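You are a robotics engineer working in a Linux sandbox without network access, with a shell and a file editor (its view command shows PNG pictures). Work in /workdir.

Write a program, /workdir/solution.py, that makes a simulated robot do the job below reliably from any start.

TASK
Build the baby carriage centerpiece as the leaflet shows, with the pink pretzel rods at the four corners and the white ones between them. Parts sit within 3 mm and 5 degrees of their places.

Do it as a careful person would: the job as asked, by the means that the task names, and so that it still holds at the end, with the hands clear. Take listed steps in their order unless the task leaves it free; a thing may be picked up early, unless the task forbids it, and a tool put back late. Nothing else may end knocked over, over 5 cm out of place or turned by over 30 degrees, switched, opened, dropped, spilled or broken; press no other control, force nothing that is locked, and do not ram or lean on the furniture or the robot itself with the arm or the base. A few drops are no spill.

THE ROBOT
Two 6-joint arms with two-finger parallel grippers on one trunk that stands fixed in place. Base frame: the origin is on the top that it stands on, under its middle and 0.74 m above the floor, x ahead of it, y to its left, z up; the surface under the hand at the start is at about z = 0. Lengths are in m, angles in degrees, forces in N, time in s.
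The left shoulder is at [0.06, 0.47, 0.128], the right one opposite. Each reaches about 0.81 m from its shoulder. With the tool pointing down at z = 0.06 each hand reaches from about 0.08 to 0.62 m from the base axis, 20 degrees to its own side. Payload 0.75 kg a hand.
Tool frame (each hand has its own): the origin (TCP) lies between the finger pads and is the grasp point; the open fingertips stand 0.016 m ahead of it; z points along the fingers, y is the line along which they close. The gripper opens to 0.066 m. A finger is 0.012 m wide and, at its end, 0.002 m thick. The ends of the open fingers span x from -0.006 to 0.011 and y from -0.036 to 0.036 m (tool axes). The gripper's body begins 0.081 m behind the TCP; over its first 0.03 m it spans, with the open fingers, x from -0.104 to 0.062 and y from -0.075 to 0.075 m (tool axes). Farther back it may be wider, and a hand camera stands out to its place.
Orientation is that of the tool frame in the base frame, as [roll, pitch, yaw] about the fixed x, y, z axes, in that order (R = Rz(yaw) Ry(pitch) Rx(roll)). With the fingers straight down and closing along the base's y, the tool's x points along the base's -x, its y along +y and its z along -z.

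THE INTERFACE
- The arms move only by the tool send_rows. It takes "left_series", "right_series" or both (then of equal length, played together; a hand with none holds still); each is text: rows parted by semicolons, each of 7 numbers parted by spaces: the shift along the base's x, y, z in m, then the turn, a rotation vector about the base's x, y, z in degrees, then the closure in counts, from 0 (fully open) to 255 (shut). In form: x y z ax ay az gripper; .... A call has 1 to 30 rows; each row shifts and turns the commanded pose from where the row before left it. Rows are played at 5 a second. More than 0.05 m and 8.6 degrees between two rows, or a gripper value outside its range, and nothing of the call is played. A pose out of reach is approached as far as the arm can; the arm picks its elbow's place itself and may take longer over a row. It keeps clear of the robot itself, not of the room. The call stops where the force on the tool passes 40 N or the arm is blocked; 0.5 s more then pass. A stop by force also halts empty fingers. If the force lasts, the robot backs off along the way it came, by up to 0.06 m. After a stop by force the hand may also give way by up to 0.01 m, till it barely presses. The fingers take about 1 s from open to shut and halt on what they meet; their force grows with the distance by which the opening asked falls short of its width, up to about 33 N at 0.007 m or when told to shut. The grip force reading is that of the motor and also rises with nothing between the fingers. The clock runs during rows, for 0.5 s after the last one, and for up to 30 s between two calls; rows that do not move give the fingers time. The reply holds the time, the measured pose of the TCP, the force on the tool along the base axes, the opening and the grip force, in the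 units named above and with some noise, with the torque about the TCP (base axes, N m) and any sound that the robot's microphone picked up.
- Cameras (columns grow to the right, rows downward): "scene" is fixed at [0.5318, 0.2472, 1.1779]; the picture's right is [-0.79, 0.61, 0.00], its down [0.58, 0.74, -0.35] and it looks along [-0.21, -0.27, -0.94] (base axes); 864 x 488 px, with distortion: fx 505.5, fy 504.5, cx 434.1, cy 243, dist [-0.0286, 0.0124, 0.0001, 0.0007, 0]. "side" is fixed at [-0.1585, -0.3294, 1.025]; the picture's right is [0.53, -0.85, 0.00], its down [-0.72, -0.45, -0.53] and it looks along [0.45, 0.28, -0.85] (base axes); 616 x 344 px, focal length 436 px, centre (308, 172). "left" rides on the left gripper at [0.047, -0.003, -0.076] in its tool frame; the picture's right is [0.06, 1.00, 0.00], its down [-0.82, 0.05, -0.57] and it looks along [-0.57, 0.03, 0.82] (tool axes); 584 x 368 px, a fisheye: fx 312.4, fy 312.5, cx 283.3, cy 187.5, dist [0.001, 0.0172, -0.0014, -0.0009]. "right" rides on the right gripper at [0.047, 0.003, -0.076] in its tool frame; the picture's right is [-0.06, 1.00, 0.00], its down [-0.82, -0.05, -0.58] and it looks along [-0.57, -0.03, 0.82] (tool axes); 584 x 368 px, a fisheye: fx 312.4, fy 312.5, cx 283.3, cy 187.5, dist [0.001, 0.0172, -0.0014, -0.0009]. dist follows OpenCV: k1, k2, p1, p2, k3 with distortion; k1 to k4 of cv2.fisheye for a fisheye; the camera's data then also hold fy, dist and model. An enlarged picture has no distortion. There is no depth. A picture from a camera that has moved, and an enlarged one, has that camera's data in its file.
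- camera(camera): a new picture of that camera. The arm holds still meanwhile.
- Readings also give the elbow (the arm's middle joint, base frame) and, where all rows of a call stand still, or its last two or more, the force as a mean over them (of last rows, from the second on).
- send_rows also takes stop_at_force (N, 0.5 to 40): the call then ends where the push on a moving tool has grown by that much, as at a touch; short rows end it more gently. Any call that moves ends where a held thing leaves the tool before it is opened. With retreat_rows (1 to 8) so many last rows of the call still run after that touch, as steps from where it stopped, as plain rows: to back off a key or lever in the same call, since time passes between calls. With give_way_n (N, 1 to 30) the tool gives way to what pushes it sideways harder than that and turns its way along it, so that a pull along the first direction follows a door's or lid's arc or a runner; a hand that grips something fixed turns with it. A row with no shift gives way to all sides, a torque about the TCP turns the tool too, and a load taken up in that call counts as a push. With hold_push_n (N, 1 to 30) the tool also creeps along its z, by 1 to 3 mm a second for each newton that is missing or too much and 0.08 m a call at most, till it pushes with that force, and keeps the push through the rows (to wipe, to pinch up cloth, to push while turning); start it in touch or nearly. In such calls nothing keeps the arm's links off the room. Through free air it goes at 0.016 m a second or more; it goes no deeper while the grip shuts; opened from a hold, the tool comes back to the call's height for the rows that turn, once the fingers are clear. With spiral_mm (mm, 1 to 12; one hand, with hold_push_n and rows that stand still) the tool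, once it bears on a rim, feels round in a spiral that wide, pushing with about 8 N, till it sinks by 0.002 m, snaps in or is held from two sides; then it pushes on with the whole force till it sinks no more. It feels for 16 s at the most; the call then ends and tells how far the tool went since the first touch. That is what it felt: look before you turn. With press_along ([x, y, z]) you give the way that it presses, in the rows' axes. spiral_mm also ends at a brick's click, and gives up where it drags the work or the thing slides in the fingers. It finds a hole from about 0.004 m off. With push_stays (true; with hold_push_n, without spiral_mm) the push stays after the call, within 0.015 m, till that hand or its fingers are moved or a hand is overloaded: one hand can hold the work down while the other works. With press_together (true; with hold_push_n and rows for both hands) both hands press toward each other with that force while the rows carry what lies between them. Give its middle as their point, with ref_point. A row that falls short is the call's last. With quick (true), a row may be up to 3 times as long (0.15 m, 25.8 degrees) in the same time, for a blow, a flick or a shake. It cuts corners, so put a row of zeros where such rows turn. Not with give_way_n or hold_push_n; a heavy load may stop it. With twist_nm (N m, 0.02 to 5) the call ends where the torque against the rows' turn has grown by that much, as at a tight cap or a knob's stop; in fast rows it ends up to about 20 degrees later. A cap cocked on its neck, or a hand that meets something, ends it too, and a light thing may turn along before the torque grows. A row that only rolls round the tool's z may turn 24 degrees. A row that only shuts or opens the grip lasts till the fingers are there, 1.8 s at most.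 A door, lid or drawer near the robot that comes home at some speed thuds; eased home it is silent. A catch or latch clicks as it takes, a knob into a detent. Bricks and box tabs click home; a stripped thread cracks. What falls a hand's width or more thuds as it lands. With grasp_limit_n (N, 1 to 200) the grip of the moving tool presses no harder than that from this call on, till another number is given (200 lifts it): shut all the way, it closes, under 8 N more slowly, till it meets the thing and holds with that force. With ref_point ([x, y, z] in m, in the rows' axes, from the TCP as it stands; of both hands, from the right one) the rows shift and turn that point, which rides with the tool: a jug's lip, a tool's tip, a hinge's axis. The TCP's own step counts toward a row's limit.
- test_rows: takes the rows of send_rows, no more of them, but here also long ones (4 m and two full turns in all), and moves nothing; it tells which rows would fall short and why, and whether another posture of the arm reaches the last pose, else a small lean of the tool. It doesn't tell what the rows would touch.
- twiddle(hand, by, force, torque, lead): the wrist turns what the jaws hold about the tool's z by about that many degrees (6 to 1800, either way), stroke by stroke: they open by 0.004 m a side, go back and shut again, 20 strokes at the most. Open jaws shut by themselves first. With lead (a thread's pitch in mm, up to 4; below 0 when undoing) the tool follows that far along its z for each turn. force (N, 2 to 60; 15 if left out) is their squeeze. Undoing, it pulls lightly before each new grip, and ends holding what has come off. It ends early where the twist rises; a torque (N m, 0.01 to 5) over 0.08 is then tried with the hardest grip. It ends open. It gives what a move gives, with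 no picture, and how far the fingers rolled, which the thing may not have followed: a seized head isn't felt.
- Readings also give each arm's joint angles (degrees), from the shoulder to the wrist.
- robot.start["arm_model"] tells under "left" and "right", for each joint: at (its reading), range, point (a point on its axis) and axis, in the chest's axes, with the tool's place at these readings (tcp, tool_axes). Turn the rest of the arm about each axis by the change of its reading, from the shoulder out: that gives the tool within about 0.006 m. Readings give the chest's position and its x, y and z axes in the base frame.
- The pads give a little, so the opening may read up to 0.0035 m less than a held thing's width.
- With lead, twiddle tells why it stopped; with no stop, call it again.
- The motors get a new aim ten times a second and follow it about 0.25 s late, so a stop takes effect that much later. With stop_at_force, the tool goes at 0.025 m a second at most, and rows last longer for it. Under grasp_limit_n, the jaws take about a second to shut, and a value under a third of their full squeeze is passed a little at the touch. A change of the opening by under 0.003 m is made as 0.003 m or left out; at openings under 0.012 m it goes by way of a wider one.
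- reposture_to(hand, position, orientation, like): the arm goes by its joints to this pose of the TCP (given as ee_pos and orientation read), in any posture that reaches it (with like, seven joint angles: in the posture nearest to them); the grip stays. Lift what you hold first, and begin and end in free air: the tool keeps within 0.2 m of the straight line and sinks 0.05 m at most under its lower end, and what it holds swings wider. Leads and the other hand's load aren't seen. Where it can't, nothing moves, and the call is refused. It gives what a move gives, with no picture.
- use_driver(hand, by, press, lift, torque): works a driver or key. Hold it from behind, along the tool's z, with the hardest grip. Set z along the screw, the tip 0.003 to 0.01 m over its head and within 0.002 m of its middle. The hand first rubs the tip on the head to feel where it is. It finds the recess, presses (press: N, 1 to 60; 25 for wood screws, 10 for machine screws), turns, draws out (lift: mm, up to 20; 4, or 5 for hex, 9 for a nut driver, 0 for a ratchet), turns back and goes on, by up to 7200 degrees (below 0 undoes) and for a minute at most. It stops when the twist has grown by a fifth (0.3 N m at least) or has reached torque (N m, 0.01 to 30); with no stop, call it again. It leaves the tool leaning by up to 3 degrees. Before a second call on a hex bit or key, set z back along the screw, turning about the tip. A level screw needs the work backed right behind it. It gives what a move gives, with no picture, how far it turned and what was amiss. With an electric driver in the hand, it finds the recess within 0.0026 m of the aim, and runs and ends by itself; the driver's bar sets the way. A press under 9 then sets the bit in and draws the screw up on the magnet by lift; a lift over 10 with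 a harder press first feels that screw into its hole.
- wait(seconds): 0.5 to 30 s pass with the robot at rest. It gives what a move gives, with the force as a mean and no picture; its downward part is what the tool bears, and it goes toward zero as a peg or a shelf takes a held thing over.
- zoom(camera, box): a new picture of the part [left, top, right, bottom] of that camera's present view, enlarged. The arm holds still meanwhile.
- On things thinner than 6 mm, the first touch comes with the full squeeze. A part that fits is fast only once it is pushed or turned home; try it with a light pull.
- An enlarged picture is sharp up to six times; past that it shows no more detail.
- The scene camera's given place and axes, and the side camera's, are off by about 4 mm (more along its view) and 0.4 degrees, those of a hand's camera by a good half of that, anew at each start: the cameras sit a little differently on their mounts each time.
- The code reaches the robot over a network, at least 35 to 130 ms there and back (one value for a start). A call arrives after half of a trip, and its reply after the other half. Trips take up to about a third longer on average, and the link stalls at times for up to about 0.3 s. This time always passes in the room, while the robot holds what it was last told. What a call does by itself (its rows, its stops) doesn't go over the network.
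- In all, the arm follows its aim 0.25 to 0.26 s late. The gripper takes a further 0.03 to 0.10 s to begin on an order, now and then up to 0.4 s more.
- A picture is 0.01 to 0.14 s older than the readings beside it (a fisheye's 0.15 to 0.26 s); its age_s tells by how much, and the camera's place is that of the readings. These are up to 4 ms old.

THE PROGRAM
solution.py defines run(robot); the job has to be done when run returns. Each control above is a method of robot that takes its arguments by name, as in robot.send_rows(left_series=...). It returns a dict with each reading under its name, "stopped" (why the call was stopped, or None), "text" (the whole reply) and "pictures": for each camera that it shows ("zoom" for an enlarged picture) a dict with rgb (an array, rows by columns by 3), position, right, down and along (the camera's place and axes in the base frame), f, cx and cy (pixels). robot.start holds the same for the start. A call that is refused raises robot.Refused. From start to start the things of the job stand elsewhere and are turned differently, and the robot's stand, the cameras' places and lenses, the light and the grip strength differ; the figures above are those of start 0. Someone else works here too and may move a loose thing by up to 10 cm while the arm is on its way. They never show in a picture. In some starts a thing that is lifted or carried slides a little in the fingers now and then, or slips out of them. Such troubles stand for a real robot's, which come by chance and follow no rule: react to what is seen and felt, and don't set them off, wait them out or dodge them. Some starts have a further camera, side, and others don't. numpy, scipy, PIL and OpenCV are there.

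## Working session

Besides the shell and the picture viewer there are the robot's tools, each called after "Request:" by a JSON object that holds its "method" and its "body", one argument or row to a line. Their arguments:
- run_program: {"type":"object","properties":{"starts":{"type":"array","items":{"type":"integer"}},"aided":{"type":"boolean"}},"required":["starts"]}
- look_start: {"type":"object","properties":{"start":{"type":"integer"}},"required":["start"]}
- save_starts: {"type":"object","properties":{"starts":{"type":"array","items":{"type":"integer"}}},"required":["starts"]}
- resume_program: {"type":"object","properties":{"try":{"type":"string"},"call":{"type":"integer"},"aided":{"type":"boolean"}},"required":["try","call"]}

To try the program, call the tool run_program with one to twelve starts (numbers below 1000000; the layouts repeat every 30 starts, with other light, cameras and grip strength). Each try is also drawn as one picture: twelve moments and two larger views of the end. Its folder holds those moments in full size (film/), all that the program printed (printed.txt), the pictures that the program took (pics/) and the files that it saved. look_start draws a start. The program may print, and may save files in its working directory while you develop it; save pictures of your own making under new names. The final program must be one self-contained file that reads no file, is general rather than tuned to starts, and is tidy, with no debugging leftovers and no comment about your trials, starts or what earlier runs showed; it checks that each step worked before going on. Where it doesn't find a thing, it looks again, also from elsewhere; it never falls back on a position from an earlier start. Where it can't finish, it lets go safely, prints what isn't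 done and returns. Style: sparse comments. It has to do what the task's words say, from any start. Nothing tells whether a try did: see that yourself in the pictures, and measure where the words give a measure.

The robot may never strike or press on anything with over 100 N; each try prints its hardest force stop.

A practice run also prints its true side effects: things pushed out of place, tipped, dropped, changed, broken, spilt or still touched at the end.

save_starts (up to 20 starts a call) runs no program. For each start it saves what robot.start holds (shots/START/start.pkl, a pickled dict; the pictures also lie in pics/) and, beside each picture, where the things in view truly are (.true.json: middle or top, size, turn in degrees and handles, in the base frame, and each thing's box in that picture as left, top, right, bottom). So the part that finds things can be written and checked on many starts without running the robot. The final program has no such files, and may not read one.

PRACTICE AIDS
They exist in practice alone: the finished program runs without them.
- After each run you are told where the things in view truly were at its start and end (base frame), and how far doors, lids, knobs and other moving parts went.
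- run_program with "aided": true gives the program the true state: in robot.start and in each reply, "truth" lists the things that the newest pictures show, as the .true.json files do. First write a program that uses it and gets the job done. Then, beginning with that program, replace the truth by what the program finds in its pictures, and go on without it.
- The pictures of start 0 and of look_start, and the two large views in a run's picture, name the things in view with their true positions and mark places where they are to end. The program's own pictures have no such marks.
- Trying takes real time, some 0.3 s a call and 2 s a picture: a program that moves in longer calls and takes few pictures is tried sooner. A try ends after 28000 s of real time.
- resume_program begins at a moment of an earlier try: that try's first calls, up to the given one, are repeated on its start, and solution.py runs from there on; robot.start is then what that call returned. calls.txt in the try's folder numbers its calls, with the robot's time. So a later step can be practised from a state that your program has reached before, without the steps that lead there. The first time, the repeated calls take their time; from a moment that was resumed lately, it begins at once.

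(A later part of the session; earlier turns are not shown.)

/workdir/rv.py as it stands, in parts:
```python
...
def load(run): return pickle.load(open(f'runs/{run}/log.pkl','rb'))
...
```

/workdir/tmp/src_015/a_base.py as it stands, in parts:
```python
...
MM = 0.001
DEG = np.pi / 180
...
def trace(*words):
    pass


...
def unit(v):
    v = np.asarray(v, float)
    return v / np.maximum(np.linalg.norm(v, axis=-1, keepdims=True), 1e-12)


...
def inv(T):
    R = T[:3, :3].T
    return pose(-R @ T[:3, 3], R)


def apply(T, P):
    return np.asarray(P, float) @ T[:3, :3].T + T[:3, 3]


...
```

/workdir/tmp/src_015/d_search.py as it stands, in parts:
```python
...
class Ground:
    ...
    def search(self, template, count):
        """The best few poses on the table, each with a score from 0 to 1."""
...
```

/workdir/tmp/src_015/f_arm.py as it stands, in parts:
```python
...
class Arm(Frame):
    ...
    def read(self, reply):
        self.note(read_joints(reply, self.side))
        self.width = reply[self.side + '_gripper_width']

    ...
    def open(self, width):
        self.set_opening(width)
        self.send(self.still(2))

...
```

```bash
cd /workdir && for r in 015_start35 015_start18 015_start10 015_start12 015_start13 015_start32; do echo == $r; awk '/plan wheel/{f=1} /plan hood|plan handle/{f=0} f' runs/$r/trace.txt | grep -E "plan|peck|inspect|TROUBLE" | awk '{ if ($3=="peck") printf "%s ", $5; else { print ""; print } }' | cut -c1-170 | head -40; done
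```

```text
== 015_start35

203 306s plan wheel left 0.67 [-56. -56.  30.] tilt 45.0
-0.39 -0.49 -0.44 -0.86 -0.28 -0.02 -1.25 -0.65 -4.03 
286 412s inspect wheel True [ 0.19 -0.07 -0.92  0.88 -0.23 -0.41] 0.95 0.97 doubt 0.44

286 412s plan wheel left 0.67 [ 56. -56.  30.] tilt 45.0
-0.61 -0.86 -2.18 -1.23 -1.53 -1.57 -0.34 -0.89 -2.01 -1.27 -0.47 -1.79 -1.02 -0.9 -1.57 -1.44 -1.11 -1.68 -0.26 -1.54 -4.61 
462 611s inspect wheel True [-0.44 -0.24 -1.22  0.67  0.25 -0.08] 1.32 0.67 doubt 0.45

488 663s inspect wheel True [ 0.13  4.08 -0.41 -0.06  0.39  0.61] 4.11 0.61 doubt 0.21

493 678s inspect wheel True [ 0.32  3.85 -0.94  0.31  0.44 -0.2 ] 3.98 0.37 doubt 0.17

495 678s inspect wheel True [ 0.09  0.01 -0.89  0.33 -0.62 -0.24] 0.89 0.41 doubt 0.15

496 678s inspect deck True [-0.26  0.33  0.75  0.02 -0.18  0.05] 0.88 0.19 doubt 0.44

516 710s inspect wheel True [-1.06  0.25 -1.22  0.06 -0.11  0.27] 1.63 0.28 doubt 0.43

516 710s plan wheel left 0.73 [56. 56. 30.] tilt 45.0
-0.33 0.41 -0.34 -0.09 0.47 0.24 -0.61 -0.0 0.18 -0.07 0.28 0.3 0.09 0.28 0.41 -0.21 -1.06 0.09 
669 884s TROUBLE a pose is out of the left arm's reach

669 884s plan wheel left 2.48 [-56.  56.  30.] tilt 51.15
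-1.06 -3.22 
701 930s inspect wheel True [-0.06  0.22 -0.17  0.91  0.08  0.4 ] 0.28 1.0 doubt 0.43

730 986s inspect wheel True [-0.04  0.03 -0.08  0.29  0.1   0.2 ] 0.09 0.35 doubt 0.3

732 986s inspect wheel True [-0.37  0.66 -0.87 -0.33 -0.28  0.49] 1.15 0.59 doubt 0.2

734 986s inspect wheel True [-0.1   1.13 -0.68 -0.44 -0.8  -0.24] 1.32 0.5 doubt 0.19

735 986s inspect deck True [-1.07  0.17 -0.89  0.52 -0.29 -0.03] 1.5 0.59 doubt 0.34

735 986s plan wheel left 1.1 [56. 56. 30.] tilt 45.0
-0.61 -0.32 0.47 -0.49 -1.54 -0.75 -1.38 -0.06 -0.52 -0.24 -0.53 -0.66 -0.51 -0.41 -0.96 -0.08 -0.58 
880 1150s TROUBLE a pose is out of the left arm's reach

908 1200s inspect wheel True [-0.45  0.31 -0.24  0.07  0.14  0.54] 0.6 0.54 doubt 0.27
== 015_start18

244 365s plan wheel left 0.65 [ 56. -56.  30.] tilt 45.0
-1.14 -2.43 -1.85 -1.71 -5.18 
303 445s inspect wheel True [ 0.19  0.02 -0.98 -0.75 -0.1  -0.23] 1.0 0.78 doubt 0.45

303 445s plan wheel left 1.35 [-56. -56.  30.] tilt 45.0
-5.04 
344 515s inspect wheel True [ 0.02 -0.05 -0.36  0.42 -0.03 -0.15] 0.37 0.44 doubt 0.44

372 582s inspect wheel True [-0.03 -0.37 -0.54  0.03 -0.04  0.21] 0.65 0.22 doubt 0.14

374 582s inspect wheel True [ 0.07 -0.06 -0.51  0.06  0.08 -0.68] 0.51 0.69 doubt 0.16

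375 582s inspect deck True [-0.08  0.43  0.42 -0.04 -0.55  0.11] 0.7 0.57 doubt 0.36

375 582s plan wheel left 1.23 [-56.  56.  30.] tilt 35.0
-5.28 
410 670s inspect wheel True [-0.24  0.39  0.08 -0.66  0.1  -0.79] 0.47 1.03 doubt 0.32

410 670s plan wheel left 1.71 [56. 56. 30.] tilt 45.0
-1.13 -1.63 0.21 0.17 0.13 0.31 -0.07 -1.55 -5.69 
509 793s inspect wheel True [ 0.1   0.17 -0.27  1.03 -0.05  0.25] 0.34 1.06 doubt 0.45
== 015_start10

205 299s plan wheel left 2.04 [-56. -56.  30.] tilt 45.0
-3.66 
235 362s inspect wheel True [-0.04 -1.85  0.8   2.63  0.11 -0.09] 2.01 2.63 doubt 0.33

235 362s plan wheel left 3.12 [-56.  56.  30.] tilt 35.0
-5.12 
269 424s inspect wheel True [-0.43  0.31  0.06 -0.48  0.48  1.1 ] 0.54 1.2 doubt 0.35

298 485s inspect wheel True [-1.11  0.2   0.76 -0.02  0.04  0.23] 1.36 0.23 doubt 0.49

300 485s inspect wheel True [-0.8   1.22 -0.07 -0.48  0.38 -0.21] 1.46 0.52 doubt 0.34

302 485s inspect deck True [ 1.04  0.63 -1.32 -0.19 -0.28  0.52] 1.76 0.62 doubt 0.41

302 485s plan wheel left 0.67 [56. 56. 30.] tilt 45.0
-5.44 
334 544s inspect wheel True [-0.02 -0.15 -0.43  0.12 -0.02 -0.21] 0.45 0.24 doubt 0.43

334 544s plan wheel left 2.08 [ 56. -56.  30.] tilt 35.0
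-2.79 
372 624s inspect wheel True [ 0.03 -1.2   0.81  1.54 -0.43  0.03] 1.44 1.54 doubt 0.36
== 015_start12

215 299s plan wheel left 0.63 [-56. -56.  30.] tilt 45.0
-4.49 
248 351s inspect wheel True [-0.09  0.09 -0.47 -0.38 -0.04 -0.06] 0.49 0.38 doubt 0.45

248 351s plan wheel left 0.98 [ 56. -56.  30.] tilt 35.0
-2.44 -3.88 
288 420s inspect wheel True [-0.19  0.73  0.43 -0.98 -0.07  0.19] 0.87 1.0 doubt 0.34

317 490s inspect wheel True [ 0.04  0.17 -0.51 -0.34 -0.17 -0.31] 0.54 0.46 doubt 0.16

324 505s inspect wheel True [-0.63  2.67 -0.13 -0.   -0.05 -0.33] 2.75 0.33 doubt 0.13

325 505s inspect wheel True [-0.64  2.95  0.12 -0.31 -0.67 -0.21] 3.02 0.37 doubt 0.46

326 505s inspect deck True [-0.08  0.17 -0.41 -0.22 -0.15 -0.03] 0.51 0.27 doubt 0.41

345 528s inspect wheel True [-0.15  0.01 -0.42  0.39 -0.04 -0.23] 0.45 0.46 doubt 0.42

345 528s plan wheel left 0.99 [-56.  56.  30.] tilt 35.0
-2.52 
378 603s inspect wheel True [-0.08 -0.24 -0.38 -0.7  -0.   -0.1 ] 0.45 0.71 doubt 0.33

378 603s plan wheel left 1.83 [56. 56. 30.] tilt 55.0
-5.07 
411 656s inspect wheel True [ 0.07 -0.72  0.24 -0.22 -0.01  0.32] 0.76 0.39 doubt 0.32
== 015_start13

220 340s plan wheel left 1.17 [56. 56. 30.] tilt 45.0
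-5.53 
253 402s inspect wheel True [ 0.06  1.1   0.35 -2.23  0.37 -0.86] 1.16 2.39 doubt 0.31

253 402s plan wheel left 1.85 [-56.  56.  30.] tilt 35.0
-4.96 
285 455s inspect wheel True [-0.06  0.8   0.43 -1.35  0.18 -0.52] 0.91 1.45 doubt 0.34

313 520s inspect wheel True [ 0.14  0.36  0.32 -0.15  0.1   0.96] 0.51 0.97 doubt 0.24

315 520s inspect wheel True [ 0.33  4.6  -0.17 -0.22  0.27 -0.1 ] 4.61 0.24 doubt 0.18

319 530s inspect wheel True [ 0.46  4.64 -1.33 -0.06  0.06 -0.04] 4.85 0.08 doubt 0.19

320 530s inspect deck True [ 0.06  0.37  0.21 -0.13 -0.07 -0.22] 0.48 0.26 doubt 0.29

339 557s inspect wheel True [ 0.39  0.54  0.07 -1.06 -0.01  0.08] 0.66 1.06 doubt 0.34

339 557s plan wheel left 0.7 [ 56. -56.  30.] tilt 45.0
-6.14 
373 619s inspect wheel True [-0.16  0.05 -0.4   0.6   0.45 -0.52] 0.43 0.8 doubt 0.44

373 619s plan wheel left 1.83 [-56. -56.  30.] tilt 45.0
-6.58 
408 687s inspect wheel True [ 0.06  0.07 -0.35  0.53 -0.11 -0.1 ] 0.37 0.54 doubt 0.43
== 015_start32

227 339s plan wheel left 0.63 [ 56. -56.  30.] tilt 45.0
-6.44 
260 409s inspect wheel True [ 0.07 -0.   -0.18 -0.1   0.07 -0.07] 0.2 0.12 doubt 0.44

260 409s plan wheel left 1.53 [-56. -56.  30.] tilt 35.0
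-4.4 
296 476s inspect wheel True [ 0.12  0.45  0.07 -1.45  0.05  0.65] 0.47 1.59 doubt 0.33

327 544s inspect wheel True [ 0.17  0.13 -1.04  1.21  0.3  -0.71] 1.06 1.4 doubt 0.14

329 544s inspect wheel True [ 0.07 -0.32 -0.73 -0.88 -0.07 -0.32] 0.8 0.93 doubt 0.17

330 544s inspect deck True [ 0.47  0.    0.27  0.24 -0.01  0.29] 0.55 0.38 doubt 0.35

330 544s plan wheel left 1.04 [-56.  56.  30.] tilt 35.0
-5.04 
372 635s inspect wheel True [-0.2   1.07  0.6  -1.03 -0.45 -0.73] 1.25 1.27 doubt 0.32

372 635s plan wheel left 1.38 [56. 56. 30.] tilt 45.0
-3.09 
408 703s inspect wheel True [-0.02  0.11 -0.17  0.43  0.1  -0.63] 0.2 0.76 doubt 0.45
```

```bash
cd /workdir && cat state.py; cat rv.py; cat tmp/t3.py; cat dev.py | head -60
```

```text
from rv import *
class Fake:
    class Refused(Exception): pass
    def __init__(s,n): s.start=pickle.load(open(f'shots/{n}/start.pkl','rb'))
def ortho(T):
    T=T.astype(float);u,_,vt=np.linalg.svd(T[:3,:3]);T[:3,:3]=u@vt;return T
def state(run,L,ns,kind,held=True):
    """world as it was just before the first fit of that kind in picture ns[0]; views ns"""
    w=Builder(Fake(0));w.things=[]
    f=[e[2] for e in L if e[0]=='fit' and e[1]==ns[0] and e[2]['kind']==kind][0]
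    for nm,T in f['things']: w.add(KINDS[nm],None,ortho(T),spread(.3,.3,.3,.2,.2,.2))
    for s,a in f['arms'].items(): w.arms[s].q,w.arms[s].offset,w.arms[s].width=a[:3]
    views=[]
    for n in ns:
        g=[e[2] for e in L if e[0]=='fit' and e[1]==n][-1];v=picn(run,L,n);v.name=g['cam'];v.T=g['camT']
        w.cameras[v.name]=Frame(w.belief,None,v.T,spread(.1,.1,.1,.02,.02,.02));views.append(v)
    t=w.things[f['idx']]
    if held:
        arm=min(w.arms.values(),key=lambda a:a.width);t.reset(arm,inv(arm.T)@t.T,spread(.3,.3,.3,.2,.2,.2));w.belief.P[arm.at,arm.at]*=1e-4
    return w,t,views
def tr(what,*a):
    if what not in('fit','locate','log'): print('  ',what,*[round(x,2) if isinstance(x,float) else x for x in a])
Builder.build.__globals__['trace']=tr
"""./py rv.py RUN n1 n2 ... [s=scale c=cols]: overlays of the fits made on those pictures"""
from dev import *
KINDS={k.name:k for k in globals().values() if isinstance(k,Kind)}
def load(run): return pickle.load(open(f'runs/{run}/log.pkl','rb'))
def picn(run,L,n):
    fs=sorted((f for f in glob.glob(f'runs/{run}/pics/*.png') if not os.path.basename(f).startswith('000')),key=lambda f:int(os.path.basename(f).split('_')[0]))
    ns=[e[1] for e in L if e[0]=='call' and e[2] in('camera','zoom')]
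    return lv(fs[len(fs)-len(ns)+ns.index(n)])
def overlay(run,L,n,size=584,raw=False):
    n=max(e[1] for e in L if e[0]=='call' and e[2] in('camera','zoom') and e[1]<=n)
    v=picn(run,L,n);fs=[e[2] for e in L if e[0] in('fit','locate') and e[1]==n];sc=size/v.size[0]
    im=cv2.resize(v.rgb[:,:,::-1].copy(),None,fx=sc,fy=sc,interpolation=cv2.INTER_AREA if sc<1 else cv2.INTER_CUBIC);txt=f'{n}'
    for k,f in enumerate(fs):
        v.T=f['camT'];col=[(255,0,0),(0,200,0),(0,0,255),(255,0,255),(0,255,255)][k%5]
        txt+=f" {f['kind'][:7]} {f['support']:.2f}/{f['count']}"
        if raw: continue
        oth=[(KINDS[nm].shape,T.astype(float)) for j,(nm,T) in enumerate(f['things']) if j!=f['idx']]+[(hand_mask(a[2]),fk(s,a[0]+a[1])) for s,a in f['arms'].items()]
        for p in Edges(KINDS[f['kind']].shape,f['T'],v,oth,step=5/sc).uv: cv2.circle(im,tuple(int(x) for x in((p+.5)*sc-.5)*16),14,col,-1,cv2.LINE_AA,4)
    cv2.putText(im,txt,(3,14),0,.45,(0,0,0),3);cv2.putText(im,txt,(3,14),0,.45,(0,255,255),1)
    return im
def tile(ims,cols,path='tmp/a.png'):
    h=max(i.shape[0] for i in ims);w=max(i.shape[1] for i in ims);rows=[]
    for r in range(0,len(ims),cols):
        h=max(i.shape[0] for i in ims[r:r+cols]);row=np.zeros((h,w*min(cols,len(ims)),3),np.uint8)
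        for k,i in enumerate(ims[r:r+cols]): row[:i.shape[0],k*w:k*w+i.shape[1]]=i
        rows.append(row)
    cv2.imwrite(path,np.vstack(rows))
if __name__=='__main__':
    if os.path.exists('tmp/a.png'): os.remove('tmp/a.png')
    o=dict(a.split('=') for a in sys.argv[1:] if '=' in a);ims=[]
    for a in sys.argv[1:]:
        if 'start' in a: run=a;L=load(run)
        elif '=' not in a: ims.append(overlay(run,L,int(a),int(o.get('s',500)),'raw' in o))
    tile(ims,int(o.get('c',3)))
from rv import *
run,a,b=sys.argv[1],int(sys.argv[2]),int(sys.argv[3])
L=load(run);base=None
for e in L:
    if not a<=e[1]<=b: continue
    if e[0]=='move':
        side,before,goal,q,lead,way,trim,free,rows,held=e[2]
        print(e[1],side[0],'want',(goal-before)/DEG,'miss',(q-goal)/DEG,'mm',(fk(side,q)[:3,3]-fk(side,goal)[:3,3])/MM)
    if e[0]=='fit':
        f=e[2];k=KINDS[f['kind']]
        print(e[1],'   ',f['cam'],f['kind'],f"{f['support']:.2f}/{f['count']}",'tip step',(apply(f['T'],k.tips[0])-apply(f['prior'],k.tips[0]))/MM)
import sys, json, glob, pickle, os
sys.path.insert(0,'/workdir')
import plt
from PIL import Image
def load_src(files=None):
    fs=sorted(glob.glob('/workdir/src/*.py')) if files is None else [glob.glob(f'/workdir/src/{f}_*.py')[0] for f in files]
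    g={}
    for f in fs: exec(compile(open(f).read(),f,'exec'),g)
    return g
globals().update({k:v for k,v in load_src().items() if not k.startswith('__')})
np.set_printoptions(precision=2,suppress=True,linewidth=220)
def lv(path):
    path=path.replace('.png','')
    d=json.load(open(path+'.json'));d['rgb']=np.array(Image.open(path+'.png').convert('RGB'))
    return View(d)
def pic(run,n): return lv(glob.glob(f'/workdir/runs/{run}/pics/{n:03d}_*.png')[0])
def draw(view,things,scale=1.0,others=(),step=4,crop=None):
    im=cv2.resize(view.rgb[:,:,::-1].copy(),None,fx=scale,fy=scale,interpolation=cv2.INTER_CUBIC)
    for k,(sh,T) in enumerate(things):
        if not (sh.lines or sh.outlines): continue
        e=Edges(sh,T,view,[t for j,t in enumerate(things) if j!=k]+list(others),step=step/scale)
        for p in e.uv: cv2.circle(im,tuple(int(v) for v in ((p+0.5)*scale-0.5)*16),14,[(255,0,0),(0,200,0),(0,0,255),(255,0,255),(0,255,255)][k%5],-1,cv2.LINE_AA,4)
    if crop: im=im[int(crop[1]*scale):int(crop[3]*scale),int(crop[0]*scale):int(crop[2]*scale)]
    return im
def back(view,uv,z=None,plane=None):
    xy=(np.atleast_2d(uv)-view.centre)/view.focal
    D=np.c_[xy,np.ones(len(xy))]@view.T[:3,:3].T;o=view.T[:3,3]
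    n,d=(EZ,z) if plane is None else plane
    return o+D*((d-o@n)/(D@n))[:,None]
def rectify(view,T,x,y,res):
    X,Y=np.meshgrid(np.arange(x[0],x[1],res),np.arange(y[1],y[0],-res))
    uv=view.pixels(apply(T,np.c_[X.ravel(),Y.ravel(),np.zeros(X.size)])).reshape(X.shape+(2,)).astype(np.float32)
    return cv2.remap(view.rgb[:,:,::-1].copy(),uv,None,cv2.INTER_CUBIC)
def grid(im,x,y,res,step=0.01):
    im=im.copy();ov=im.copy()
    for v in np.arange(np.ceil(x[0]/step),x[1]/step):
        u=int(round((v*step-x[0])/res));cv2.line(ov,(u,0),(u,im.shape[0]),(255,0,0));cv2.putText(im,f'{v*step*1000:.0f}',(u+1,10),0,0.33,(0,255,255))
    for v in np.arange(np.ceil(y[0]/step),y[1]/step):
        u=int(round((y[1]-v*step)/res));cv2.line(ov,(0,u),(im.shape[1],u),(255,0,0));cv2.putText(im,f'{v*step*1000:.0f}',(0,u-1),0,0.33,(0,255,255))
    return cv2.addWeighted(im,0.75,ov,0.25,0)
def show(T): return f'[{T[0,3]*1000:.1f} {T[1,3]*1000:.1f} {T[2,3]*1000:.1f}] rpy {Rotation.from_matrix(T[:3,:3]).as_euler("xyz",degrees=True)}'
```

```bash
cd /workdir && cat > tmp/t20.py <<'E'
from rv import *
import re
for run in sys.argv[1:]:
    L=load(run);print(run)
    fits=[e for e in L if e[0]=='fit']
    tr=open(f'runs/{run}/trace.txt').read().splitlines()
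    cur=None;prev=None
    for l in tr:
        w=l.split()
        if len(w)>3 and w[2]=='plan':
            cur=w[3]=='wheel'
            if cur:
                seat=np.array([float(x) for x in re.search(r'\[(.*?)\]',l).group(1).split()]);print(' ',l)
        if cur and len(w)>2 and w[2]=='watch':
            n=int(w[0]); f=[e[2] for e in fits if e[1]<=n and e[2]['kind']=='wheel'][-1]
            # next fit has the posterior
            g=[e[2] for e in fits if e[1]>n][0]
            C=[T for k,T in f['things'] if k=='chassis'][0].astype(float)
            d=(inv(C)@f['T'])[:3,3]/MM-seat
            ax=(inv(C)@f['T'])[:3,1];ax=ax*np.sign(ax[1])
            cams=[(e[2]['cam'],e[2]['kind'][:2],round(e[2]['support'],2)) for e in fits if n-2<e[1]<=n]
            eye=[unit(apply(inv(C),e[2]['camT'][:3,3])-seat*MM) for e in fits if n-2<e[1]<=n and e[2]['kind']=='wheel']
            prev=(n,d,ax,eye,C)
        if cur and len(w)>2 and w[2]=='peck':
            print('    ',last[0],'before',last[1],'after',prev[1],'axis',prev[2][[0,2]]/DEG,'eyes',*prev[3],'C tilt',prev[4][2,:2]/DEG,'OK' if float(w[4])<-2.5 else '')
        if cur and len(w)>2 and w[2]=='watch':
            last=globals().get('cur_w'); cur_w=prev
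E
./py tmp/t20.py 015_start35 015_start18 | cut -c1-200
```

```text
015_start35
  203 306s plan wheel left 0.67 [-56. -56.  30.] tilt 45.0
     232 before [ -0.48 -25.42  -0.8 ] after [ -0.1  -21.39  -0.86] axis [-0.38 -0.6 ] eyes [0.64 0.03 0.77] [-0.03 -0.48  0.87] C tilt [ 0.03 -0.06] 
     238 before [  0.55 -25.2   -0.1 ] after [ -0.1  -21.39  -1.26] axis [-0.19 -0.43] eyes [0.64 0.03 0.77] [-0.03 -0.49  0.87] C tilt [ 0.03 -0.06] 
     243 before [  0.42 -24.98   0.24] after [ -0.25 -21.39  -0.96] axis [ 0.41 -0.36] eyes [0.64 0.03 0.77] [-0.03 -0.49  0.87] C tilt [ 0.03 -0.06] 
     248 before [  0.38 -25.39  -0.46] after [  0.09 -20.96  -0.57] axis [-0.35 -0.26] eyes [0.64 0.03 0.77] [-0.03 -0.48  0.88] C tilt [ 0.03 -0.06] 
     255 before [ -0.61 -26.86  -0.57] after [  0.28 -21.54  -0.83] axis [-0.71 -0.47] eyes [0.64 0.03 0.77] [-0.03 -0.48  0.87] C tilt [ 0.03 -0.06] 
     260 before [  0.28 -25.17  -0.74] after [  0.59 -21.8   -1.23] axis [-0.1  -0.47] eyes [0.64 0.03 0.77] [-0.03 -0.49  0.87] C tilt [ 0.03 -0.06] 
     265 before [ -0.31 -25.24  -0.29] after [ -0.07 -20.52  -0.26] axis [-0.14 -0.22] eyes [0.64 0.03 0.77] [-0.03 -0.48  0.88] C tilt [ 0.03 -0.06] 
     271 before [ -0.45 -25.78  -0.25] after [ -0.18 -21.09  -0.65] axis [-0.24 -0.33] eyes [0.64 0.03 0.77] [-0.03 -0.48  0.88] C tilt [ 0.03 -0.06] 
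     278 before [ -0.24 -26.34   0.93] after [ -0.24 -17.73   0.49] axis [ 0.3  -0.18] eyes [0.64 0.03 0.77] [-0.04 -0.45  0.89] C tilt [ 0.04 -0.06] OK
  286 412s plan wheel left 0.67 [ 56. -56.  30.] tilt 45.0
     310 before [ -0.4  -25.83  -0.45] after [ -0.34 -21.22  -1.37] axis [ 0.48 -0.54] eyes [0.64 0.05 0.77] [-0.04 -0.47  0.88] C tilt [0.06 0.01] 
     315 before [  0.54 -25.06  -0.68] after [ -0.17 -20.82  -1.07] axis [ 0.62 -0.37] eyes [0.64 0.04 0.77] [-0.04 -0.47  0.88] C tilt [0.06 0.01] 
     322 before [ -0.97 -25.86  -0.94] after [  0.8  -19.86  -0.51] axis [0.57 0.25] eyes [0.64 0.03 0.77] C tilt [0.06 0.01] 
     328 before [ -1.33 -25.27  -0.82] after [ -0.23 -20.41  -0.76] axis [ 0.48 -0.45] eyes [0.64 0.02 0.77] [-0.04 -0.46  0.89] C tilt [0.06 0.  ] 
     333 before [ -0.75 -25.92  -1.13] after [ -0.12 -20.15  -0.51] axis [ 0.6  -0.37] eyes [0.63 0.01 0.77] [-0.04 -0.46  0.89] C tilt [0.06 0.  ] 
     340 before [ -0.5  -25.54  -0.39] after [ -0.05 -19.99  -0.38] axis [ 0.41 -0.2 ] eyes [0.63 0.01 0.77] [-0.04 -0.46  0.89] C tilt [0.06 0.  ] 
     349 before [ -0.23 -24.61  -0.32] after [ -0.47 -21.41  -1.36] axis [ 0.76 -0.41] eyes [0.63 0.01 0.77] [-0.04 -0.47  0.88] C tilt [ 0.06 -0.  ] 
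     354 before [  0.08 -25.13  -1.36] after [ -0.23 -20.76  -0.97] axis [ 0.73 -0.29] eyes [ 0.63 -0.    0.78] [-0.04 -0.47  0.88] C tilt [ 0.06 -0.  ] 
     364 before [  0.4  -25.76   0.61] after [ -0.12 -19.69  -0.06] axis [ 0.66 -0.33] eyes [ 0.63 -0.01  0.78] [-0.04 -0.45  0.89] C tilt [ 0.06 -0.  ] 
     379 before [  0.19 -24.64  -0.06] after [  0.09 -20.45  -0.56] axis [ 0.79 -0.12] eyes [ 0.63 -0.02  0.78] [-0.04 -0.47  0.88] C tilt [ 0.06 -0.01] 
     385 before [ -0.55 -25.93  -0.45] after [ -0.22 -21.18  -1.39] axis [ 0.78 -0.24] eyes [ 0.63 -0.02  0.78] [-0.04 -0.47  0.88] C tilt [ 0.06 -0.01] 
     390 before [ -0.05 -25.78  -0.68] after [ -0.51 -19.72  -1.3 ] axis [ 0.76 -0.11] eyes [-0.18 -0.21  0.96] [0.67 0.34 0.66] [ 0.63 -0.03  0.78] [-0.04 -0.46  0.89] [-0.18 -0.21  0.96] C tilt [ 0.
     397 before [  0.37 -26.47   0.57] after [ -1.09 -20.71  -0.63] axis [ 0.61 -0.3 ] eyes [ 0.63 -0.03  0.78] [-0.05 -0.46  0.88] C tilt [ 0.06 -0.02] 
     403 before [ -0.54 -26.13  -1.47] after [  0.45 -21.25  -1.56] axis [ 0.87 -0.24] eyes [ 0.63 -0.03  0.78] [-0.04 -0.47  0.88] [ 0.63 -0.03  0.78] [-0.04 -0.47  0.88] C tilt [ 0.06 -0.02] 
     408 before [  0.21 -26.59  -1.16] after [ -0.31 -20.14  -0.92] axis [ 0.59 -0.61] eyes [ 0.63 -0.03  0.78] [-0.04 -0.46  0.89] C tilt [ 0.06 -0.02] 
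     413 before [ -0.53 -25.8    0.9 ] after [ -0.94 -20.22  -0.21] axis [ 0.42 -0.44] eyes [ 0.62 -0.03  0.78] [-0.05 -0.46  0.89] C tilt [ 0.06 -0.03] 
     420 before [ -0.77 -27.31  -1.39] after [ -0.21 -20.65  -1.39] axis [ 0.77 -0.37] eyes [ 0.62 -0.04  0.78] [-0.04 -0.47  0.88] C tilt [ 0.06 -0.03] 
     427 before [  0.12 -26.51  -1.09] after [ -0.18 -19.91  -0.67] axis [ 0.38 -0.38] eyes [ 0.62 -0.04  0.78] [-0.04 -0.46  0.89] C tilt [ 0.06 -0.03] 
     440 before [ -0.09 -25.55   0.22] after [ -0.27 -21.52  -1.79] axis [ 0.89 -0.23] eyes [ 0.62 -0.05  0.78] [-0.04 -0.48  0.88] C tilt [ 0.05 -0.03] 
     447 before [ -1.09 -25.48   0.34] after [  0.23 -20.13  -0.72] axis [ 0.26 -0.35] eyes [ 0.62 -0.06  0.78] [-0.04 -0.46  0.89] C tilt [ 0.05 -0.03] 
     453 before [ -0.25 -26.07  -0.7 ] after [ -0.35 -17.08   0.  ] axis [ 0.08 -0.49] eyes [ 0.62 -0.06  0.78] [-0.04 -0.43  0.9 ] C tilt [ 0.05 -0.03] OK
  516 710s plan wheel left 0.73 [56. 56. 30.] tilt 45.0
     542 before [-0.53 25.53  0.38] after [-1.08 20.99 -0.26] axis [-2.53  0.77] eyes [-0.64  0.09  0.76] [0.02 0.48 0.88] C tilt [-0.03 -0.04] 
     549 before [ 0.72 26.44 -0.78] after [-0.49 21.94 -1.14] axis [-1.44  0.77] eyes [-0.64  0.09  0.76] [0.01 0.49 0.87] C tilt [-0.04 -0.06] 
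     555 before [ 0.15 25.87 -0.63] after [-0.8  21.24 -0.06] axis [-1.66  0.66] eyes [-0.64  0.09  0.76] [0.02 0.48 0.88] C tilt [-0.04 -0.08] 
     562 before [ 0.49 25.4  -0.37] after [-0.48 21.54 -0.31] axis [-1.52  0.29] eyes [-0.64  0.09  0.76] [0.02 0.49 0.87] C tilt [-0.04 -0.09] 
     569 before [-0.18 25.41 -0.34] after [-1.07 22.06 -0.63] axis [-1.53  0.92] eyes [-0.65  0.08  0.76] [0.01 0.49 0.87] C tilt [-0.03 -0.11] 
     576 before [-0.21 25.95 -0.49] after [-1.21 21.9  -0.32] axis [-2.23  0.75] eyes [-0.65  0.08  0.76] [0.01 0.5  0.87] C tilt [-0.02 -0.12] 
     582 before [ 0.14 26.92 -0.53] after [-0.8  21.04 -0.  ] axis [-1.43  0.39] eyes [-0.65  0.08  0.75] [0.02 0.5  0.87] C tilt [-0.01 -0.13] 
     588 before [ 0.39 26.15 -0.53] after [-0.95 21.71 -0.22] axis [-1.74  0.81] eyes [-0.65  0.08  0.75] [0.01 0.51 0.86] C tilt [-0.01 -0.14] 
     594 before [ 0.08 26.4  -0.42] after [-0.16 21.96 -0.7 ] axis [-1.7   0.91] eyes [-0.66  0.08  0.75] [0.01 0.51 0.86] C tilt [-0.   -0.15] 
     607 before [-0.44 26.13 -0.39] after [-1.01 21.63 -0.29] axis [-1.8   0.78] eyes [-0.66  0.08  0.75] [0.01 0.52 0.85] C tilt [ 0.03 -0.15] 
     614 before [-0.18 26.03 -0.46] after [-1.   22.03 -0.53] axis [-1.55  0.49] eyes [-0.66  0.08  0.75] [0.01 0.53 0.85] C tilt [ 0.03 -0.16] 
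     620 before [-0.05 26.54 -0.43] after [-0.08 22.07 -0.69] axis [-1.75  0.66] eyes [-0.66  0.08  0.75] [0.02 0.54 0.84] C tilt [ 0.04 -0.16] 
     626 before [ 1.17 26.29 -0.58] after [ 0.03 21.88 -0.51] axis [-1.77  0.6 ] eyes [-0.66  0.07  0.74] [0.02 0.54 0.84] C tilt [ 0.05 -0.16] 
     638 before [-1.23 25.38 -0.36] after [-1.53 22.12 -0.54] axis [-1.9   0.66] eyes [-0.67  0.07  0.74] [0.01 0.55 0.84] C tilt [ 0.06 -0.16] 
     645 before [ 0.7  26.9  -0.63] after [ 0.02 22.23 -0.65] axis [-1.74  0.66] eyes [-0.67  0.07  0.74] [0.02 0.55 0.83] C tilt [ 0.07 -0.17] 
     650 before [ 0.15 25.25 -0.31] after [-0.87 21.59 -0.14] axis [-1.48  0.46] eyes [-0.67  0.07  0.74] [0.01 0.55 0.83] C tilt [ 0.08 -0.17] 
     657 before [-0.04 26.41 -0.6 ] after [-0.99 20.92 -0.26] axis [-2.  -0.1] eyes [-0.67  0.06  0.74] C tilt [ 0.09 -0.17] 
     663 before [-0.45 26.51 -0.76] after [-0.23 21.95 -0.36] axis [-1.86  0.46] eyes [-0.68  0.06  0.73] [0.01 0.56 0.83] C tilt [ 0.1  -0.18] 
  669 884s plan wheel left 2.48 [-56.  56.  30.] tilt 51.15
     679 before [-0.16 25.67 -1.25] after [ 0.4  20.89 -1.17] axis [0.97 0.89] eyes [-0.81 -0.08  0.58] [0.04 0.56 0.83] C tilt [ 0.13 -0.15] 
     692 before [ 0.17 24.49  0.36] after [ 0.3  18.63  0.74] axis [0.15 0.23] eyes [-0.81 -0.07  0.59] [0.04 0.55 0.84] C tilt [ 0.12 -0.15] OK
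  735 986s plan wheel left 1.1 [56. 56. 30.] tilt 45.0
     758 before [ 0.12 25.86  0.38] after [-0.83 21.05 -0.21] axis [-1.87  0.5 ] eyes [-0.43  0.07  0.9 ] [0.02 0.48 0.88] C tilt [-0.03 -0.2 ] 
     769 before [ 0.21 25.67 -0.32] after [ 0.06 21.29 -0.36] axis [-1.24  0.44] eyes [-0.44  0.07  0.9 ] [0.03 0.48 0.88] C tilt [-0.03 -0.21] 
     776 before [ 0.4  26.33 -0.67] after [ 0.28 22.16 -1.14] axis [-1.28  0.77] eyes [-0.44  0.07  0.9 ] [0.02 0.49 0.87] C tilt [-0.03 -0.21] 
     783 before [ 0.17 26.45 -0.87] after [-0.47 21.2  -0.42] axis [-1.53  0.51] eyes [-0.44  0.07  0.89] [0.02 0.48 0.88] C tilt [-0.03 -0.22] 
     789 before [ 0.89 26.47 -0.83] after [-0.99 20.    0.66] axis [-1.05 -0.13] eyes [-0.44  0.07  0.89] [0.02 0.48 0.88] C tilt [-0.03 -0.22] 
     796 before [ 0.76 26.09 -0.91] after [-0.23 20.97 -0.1 ] axis [-1.33  0.58] eyes [-0.45  0.07  0.89] [0.02 0.48 0.88] C tilt [-0.02 -0.22] 
     802 before [ 0.85 26.42 -0.97] after [-0.14 20.33  0.19] axis [-0.9   0.04] eyes [-0.45  0.07  0.89] [0.02 0.48 0.88] C tilt [-0.02 -0.22] 
     808 before [ 0.58 25.5  -0.31] after [ 0.17 21.77 -1.12] axis [-1.26  0.57] eyes [-0.45  0.08  0.89] [0.02 0.49 0.87] C tilt [-0.02 -0.22] 
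     814 before [-0.26 26.08 -0.96] after [-0.71 21.25 -0.6 ] axis [-1.23  0.31] eyes [-0.45  0.08  0.89] [0.02 0.49 0.87] C tilt [-0.01 -0.22] 
     827 before [ 0.72 25.76 -0.67] after [-0.26 21.43 -0.24] axis [-1.4   0.63] eyes [-0.46  0.08  0.89] [0.02 0.5  0.87] C tilt [-0.02 -0.23] 
     833 before [ 0.42 26.65 -0.28] after [-0.56 21.12 -0.2 ] axis [-1.08  0.28] eyes [-0.46  0.08  0.89] [0.01 0.5  0.87] C tilt [-0.01 -0.23] 
     840 before [ 0.46 26.34 -0.58] after [-0.58 21.08 -0.28] axis [-1.44  0.26] eyes [-0.46  0.08  0.88] [0.01 0.5  0.87] C tilt [-0.01 -0.23] 
     846 before [-0.01 26.17 -0.81] after [-0.62 21.22 -0.5 ] axis [-1.38  0.41] eyes [-0.46  0.08  0.88] [0.01 0.5  0.86] C tilt [-0.   -0.23] 
     853 before [ 0.08 25.83 -0.72] after [-0.17 21.32 -0.58] axis [-1.54  0.24] eyes [-0.47  0.08  0.88] [0.01 0.5  0.86] C tilt [ 0.   -0.23] 
     862 before [ 0.25 25.24 -0.04] after [-0.58 20.73  0.44] axis [-1.2   0.21] eyes [-0.47  0.08  0.88] [0.01 0.5  0.87] C tilt [ 0.01 -0.24] 
     869 before [-1.12 26.54 -0.73] after [-0.48 21.67 -0.88] axis [-1.41  0.66] eyes [-0.47  0.08  0.88] [0.01 0.51 0.86] C tilt [ 0.01 -0.24] 
     876 before [-0.58 25.25 -0.22] after [-0.44 21.14 -0.31] axis [-1.54  0.12] eyes [-0.47  0.08  0.88] [0.01 0.5  0.86] C tilt [ 0.02 -0.24] 
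  914 1205s plan wheel left 0.98 [56. 56. 30.] tilt 46.67
     930 before [ 0.6  26.8   0.02] after [-0.68 17.67 -0.07] axis [-0.33 -0.24] eyes [-0.81  0.04  0.59] C tilt [-0.39  0.01] OK
  1538 2221s plan wheel left 0.99 [-56.  56.  30.] tilt 45.0
     1570 before [-1.28 25.72  0.15] after [ 0.08 17.43 -0.98] axis [-0.37  0.  ] eyes [-0.03  0.97  0.23] C tilt [-0.43  0.26] OK
015_start18
  244 365s plan wheel left 0.65 [ 56. -56.  30.] tilt 45.0
     268 before [  0.74 -25.58  -0.61] after [  0.61 -20.73  -0.19] axis [ 1.45 -0.28] eyes [ 0.64 -0.09  0.76] [-0.03 -0.48  0.88] C tilt [0.05 0.1 ] 
     275 before [  0.12 -26.08  -0.56] after [  0.41 -19.43   0.71] axis [ 1.3  -0.07] eyes [ 0.63 -0.12  0.77] [-0.03 -0.47  0.88] C tilt [0.06 0.1 ] 
     281 before [  0.27 -25.78   0.29] after [  0.37 -19.85  -0.24] axis [ 0.43 -0.69] eyes [ 0.63 -0.13  0.77] [-0.03 -0.47  0.88] C tilt [0.06 0.1 ] 
     288 before [  0.62 -26.63   0.21] after [ -0.04 -20.38  -0.4 ] axis [ 1.14 -0.05] eyes [ 0.63 -0.14  0.77] [-0.04 -0.48  0.88] C tilt [0.06 0.1 ] 
     294 before [  0.25 -25.55  -0.43] after [  0.27 -16.83   0.12] axis [ 0.31 -0.4 ] eyes [ 0.62 -0.15  0.77] [-0.03 -0.45  0.89] C tilt [0.07 0.1 ] OK
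  303 445s plan wheel left 1.35 [-56. -56.  30.] tilt 45.0
     335 before [  0.51 -24.89  -0.49] after [ -0.24 -16.77  -1.45] axis [-0.33 -0.32] eyes [ 0.81 -0.13  0.57] [-0.03 -0.44  0.9 ] C tilt [0.11 0.15] OK
  375 582s plan wheel left 1.23 [-56.  56.  30.] tilt 35.0
     403 before [-0.84 25.05 -0.58] after [ 0.21 16.71  0.26] axis [0.57 0.38] eyes [-0.02  0.92  0.39] C tilt [-0.   -0.03] OK
  410 670s plan wheel left 1.71 [56. 56. 30.] tilt 45.0
     436 before [-0.87 25.75 -0.63] after [-1.37 20.9  -0.28] axis [-1.03 -0.08] eyes [-0.65  0.02  0.76] [0.01 0.48 0.88] [-0.65  0.03  0.76] [0.01 0.48 0.88] C tilt [-0.04 -0.16] 
     445 before [ 0.13 25.04 -0.49] after [-0.9  20.16  0.22] axis [-1.33 -0.2 ] eyes [-0.65  0.02  0.76] [0.02 0.47 0.88] C tilt [-0.04 -0.17] 
     452 before [ 0.28 25.57 -0.96] after [-1.06 21.76  0.39] axis [-1.62 -0.26] eyes [-0.65  0.02  0.76] [0.01 0.48 0.88] C tilt [-0.05 -0.19] 
     459 before [-0.52 24.76 -0.07] after [-1.52 21.66  0.51] axis [-2.52  0.26] eyes [-0.65  0.02  0.76] [0.   0.47 0.88] C tilt [-0.06 -0.21] 
     474 before [-0.79 25.03  0.02] after [-1.03 21.83  0.09] axis [-2.12 -0.23] eyes [-0.65  0.01  0.76] [-0.    0.49  0.87] C tilt [-0.08 -0.22] 
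     480 before [ 0.03 25.67 -0.24] after [-0.62 21.98 -0.14] axis [-1.95  0.33] eyes [-0.65  0.01  0.76] [0.   0.48 0.88] C tilt [-0.09 -0.22] 
     486 before [-0.97 25.66 -0.38] after [-1.02 21.85 -0.46] axis [-2.13  0.09] eyes [-0.65  0.01  0.76] [0.01 0.49 0.87] C tilt [-0.1  -0.22] 
     494 before [-1.12 24.13 -0.59] after [-1.21 20.66  0.26] axis [-1.04 -0.12] eyes [-0.65  0.    0.76] [0.01 0.48 0.88] C tilt [-0.1  -0.25] 
     501 before [ 0.89 24.99  0.86] after [-0.48 16.17  1.46] axis [-0.23 -0.39] eyes [-0.65  0.    0.76] [0.02 0.44 0.9 ] C tilt [-0.1  -0.26] OK
```

```bash
cd /workdir && cat > tmp/t21.py <<'E'
from rv import *
import re
for run in sys.argv[1:]:
    L=load(run);print(run)
    fits=[e for e in L if e[0]=='fit']
    tr=open(f'runs/{run}/trace.txt').read().splitlines()
    cur=None
    for l in tr:
        w=l.split()
        if len(w)>3 and w[2]=='plan':
            cur=w[3]=='wheel';ok=False;out=''
            if cur: seat=np.array([float(x) for x in re.search(r'\[(.*?)\]',l).group(1).split()]);pecks=0
        if cur and len(w)>2 and w[2]=='peck':
            pecks+=1;ok=float(w[4])<-2.5
        if cur and ok and len(w)>2 and w[2] in('watch','inspect'):
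            n=int(w[0]); f=[e[2] for e in fits if e[1]<=n and e[2]['kind']=='wheel'][-1]
            g=[e[2] for e in fits if e[1]>n][0]
            C=[T for k,T in g['things'] if k=='chassis'][0].astype(float)
            d=(inv(C)@(g['things'][f['idx']][1] if w[2]=='inspect' else f['T']))[:3,3]/MM-seat
            el=[int(np.arcsin(unit(apply(inv(C),e[2]['camT'][:3,3])-seat*MM)[2])/DEG) for e in fits if n-2<e[1]<=n and e[2]['kind']=='wheel']
            out+=f' | {w[2][0]} {n} {d.round(1)} {el}'
            if w[2]=='inspect': print('  ',seat[:2],pecks,out);cur=False
E
./py tmp/t21.py 015_start35 015_start18 015_start10 015_start12 015_start13 015_start32 014_start34 014_start41| cut -c1-220
```

```text
015_start35
   [-56. -56.] 9  | w 283 [-0.2 -0.5 -1. ] [72] | i 286 [-0.2  0.1 -0.9] [63]
   [ 56. -56.] 21  | w 459 [-0.3 -0.4 -1.1] [51, 72] | i 462 [ 0.4  0.2 -1.2] [63]
   [-56.  56.] 2  | w 698 [ 0.4  0.1 -0.5] [35, 65] | i 701 [-0.1  0.2 -0.2] [55]
   [56. 56.] 1  | w 935 [ 0.8 -0.2  0.2] [35, 71, 35, 71] | i 938 [0.1 0.1 0.1] [61]Traceback (most recent call last):
  File "/workdir/tmp/t21.py", line 17, in <module>
    g=[e[2] for e in fits if e[1]>n][0]
      ~~~~~~~~~~~~~~~~~~~~~~~~~~~~~~^^^
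IndexError: list index out of range
```

```bash
cd /workdir && ./py rv.py 015_start35 572 573 575 576 s=700 c=2
```

```text
(no output)
```

View /workdir/tmp/a.png

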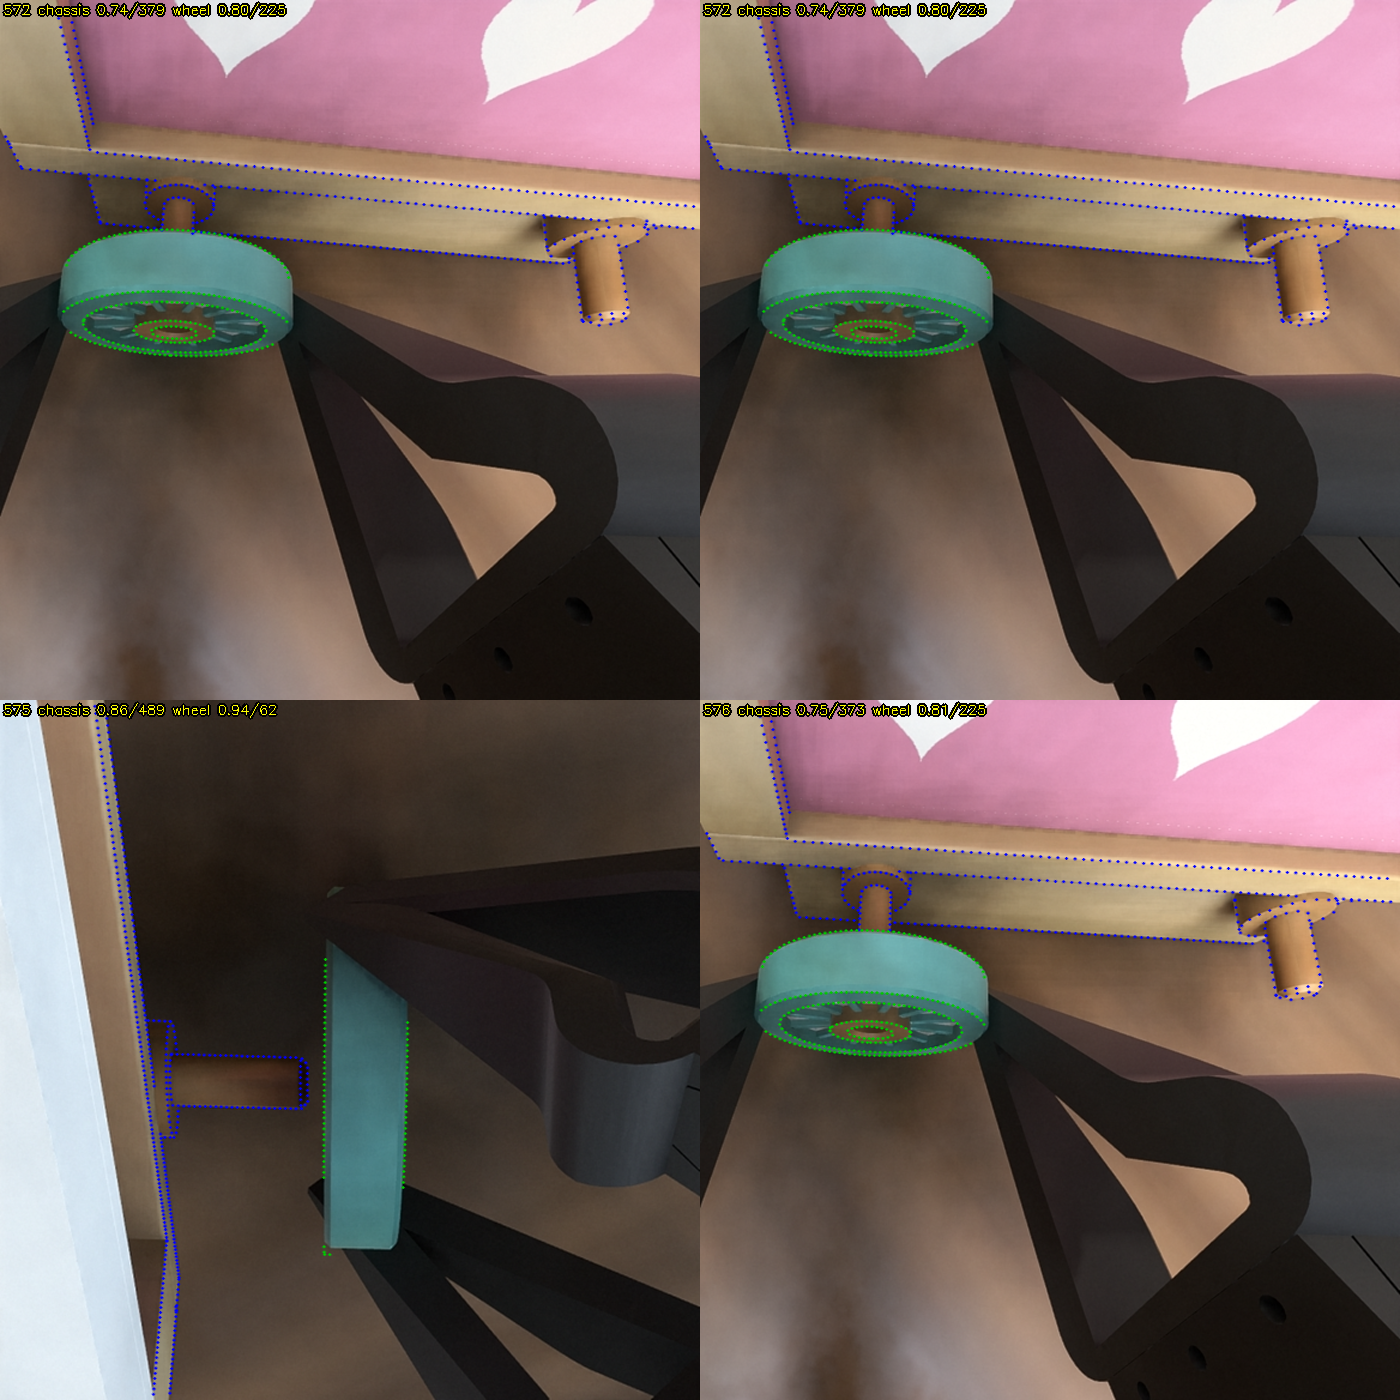

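```bash
cd /workdir && sed -i 's/g=\[e\[2\] for e in fits if e\[1\]>n\]\[0\]/g=([e[2] for e in fits if e[1]>n]+[f])[0]/' tmp/t21.py && ./py tmp/t21.py 015_start18 015_start10 015_start12 015_start13 015_start32 014_start34 014_start41| cut -c1-220
```

```text
015_start18
   [ 56. -56.] 5  | w 300 [ 0.4 -0.4 -1.1] [50, 71] | i 303 [ 0.2  0.  -1. ] [63]
   [-56. -56.] 1  | w 341 [ 0.8 -0.2 -1.7] [34, 72] | i 344 [-0.   0.1 -0.4] [63]
   [-56.  56.] 1  | w 407 [ 0.2  0.1 -1.1] [25] | i 410 [-0.2  0.4  0.1] [34]
   [56. 56.] 9  | w 506 [ 0.1  0.4 -1.2] [72] | i 509 [ 0.1  0.2 -0.3] [62]
015_start10
   [-56. -56.] 1  | w 232 [ 0.5  1.1 -0.2] [14] | i 235 [-0.  -1.8  0.8] [22]
   [-56.  56.] 1  | w 266 [-0.2  0.2 -1.1] [49, 20] | i 269 [-0.4  0.3 -0.2] [28]
   [56. 56.] 1  | w 330 [-1.6  0.2 -0. ] [35] | i 334 [-0.  -0.1 -0.4] [62]
   [ 56. -56.] 1  | w 369 [ 0.1 -0.8  1.5] [25] | i 372 [ 0.  -1.2  0.8] [34]
015_start12
   [-56. -56.] 1  | w 245 [ 0.1 -0.2 -0.7] [48, 72] | i 248 [-0.1  0.1 -0.5] [63]
   [ 56. -56.] 2  | w 285 [-0.1 -0.3  0.4] [28] | i 288 [ 0.2 -0.7  0.4] [35]
   [-56.  56.] 1  | w 375 [-0.5  1.1 -0.5] [23] | i 378 [-0.1 -0.2 -0.4] [33]
   [56. 56.] 1  | w 408 [-0.9  0.8 -0.6] [49, 4] | i 411 [-0.1  0.7  0.2] [12]
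015_start13
   [56. 56.] 1  | w 250 [0.1 0.4 0.1] [65, 13] | i 253 [0.1 1.1 0.3] [22]
   [-56.  56.] 1  | w 282 [ 0.1  0.6 -0.4] [65, 23] | i 285 [-0.1  0.8  0.4] [34]
   [ 56. -56.] 1  | w 370 [-0.2 -0.4 -1.2] [49, 72] | i 373 [ 0.2 -0.  -0.4] [62]
   [-56. -56.] 1  | w 405 [-0.4 -0.  -0.8] [35, 73] | i 408 [-0.1 -0.1 -0.4] [63]
015_start32
   [ 56. -56.] 1  | w 257 [ 0.1 -0.1 -1.3] [72] | i 260 [ 0.1 -0.  -0.2] [63]
   [-56. -56.] 1  | w 293 [ 0.  -0.2 -1.2] [49, 25] | i 296 [-0.1 -0.4  0.1] [34]
   [-56.  56.] 1  | w 367 [-0.1  1.6  0.5] [25] | w 369 [ 0.4  0.4 -0.5] [24] | i 372 [-0.2  1.1  0.6] [32]
   [56. 56.] 1  | w 405 [-0.8  0.3 -0.2] [49, 72] | i 408 [-0.   0.1 -0.2] [63]
014_start34
   [-56.  56.] 1  | w 253 [0.1 0.3 0.5] [72, 76] | i 256 [-0.1  0.3 -0.3] [63]
   [56. 56.] 1  | w 286 [ 0.4  0.1 -0.6] [35, 72] | i 289 [-0.1  0.2 -0.5] [63]
   [-56.  56.] 2  | w 361 [ 0.2  0.3 -0.5] [51, 28] | i 364 [0.1 2.1 0.7] [37]
   [ 56. -56.] 1  | w 399 [ 0.1 -0.4  0.3] [34, 71] | i 402 [ 0.1 -0.6 -0.1] [62]
   [-56. -56.] 1  | w 438 [ 1.1 -1.6 -0.1] [50, 24] | w 441 [ 0.2 -1.2 -0.5] [50, 24] | i 444 [-0.1 -2.6  1.1] [34]
014_start41
   [-56.  56.] 1  | w 259 [-0.5  0.5  0.1] [71] | i 262 [-0.1  0.7 -0. ] [62]
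   [56. 56.] 7  | w 335 [-0.3  0.8  0.6] [49, 72] | i 338 [-0.1  0.6 -0. ] [63]
   [-56.  56.] 1  | w 402 [-0.   0.8 -0.3] [50, 18] | i 405 [-0.1  2.3 -0.1] [26]
   [ 56. -56.] 1  | w 442 [ 0.2  0.  -0.6] [35, 35, 72] | i 445 [-0.1 -0.5 -0.2] [62]
   [-56. -56.] 1  | w 478 [ 0.4 -0.  -0.7] [49, 74] | i 482 [-0.  -0.2 -0.3] [64]
```

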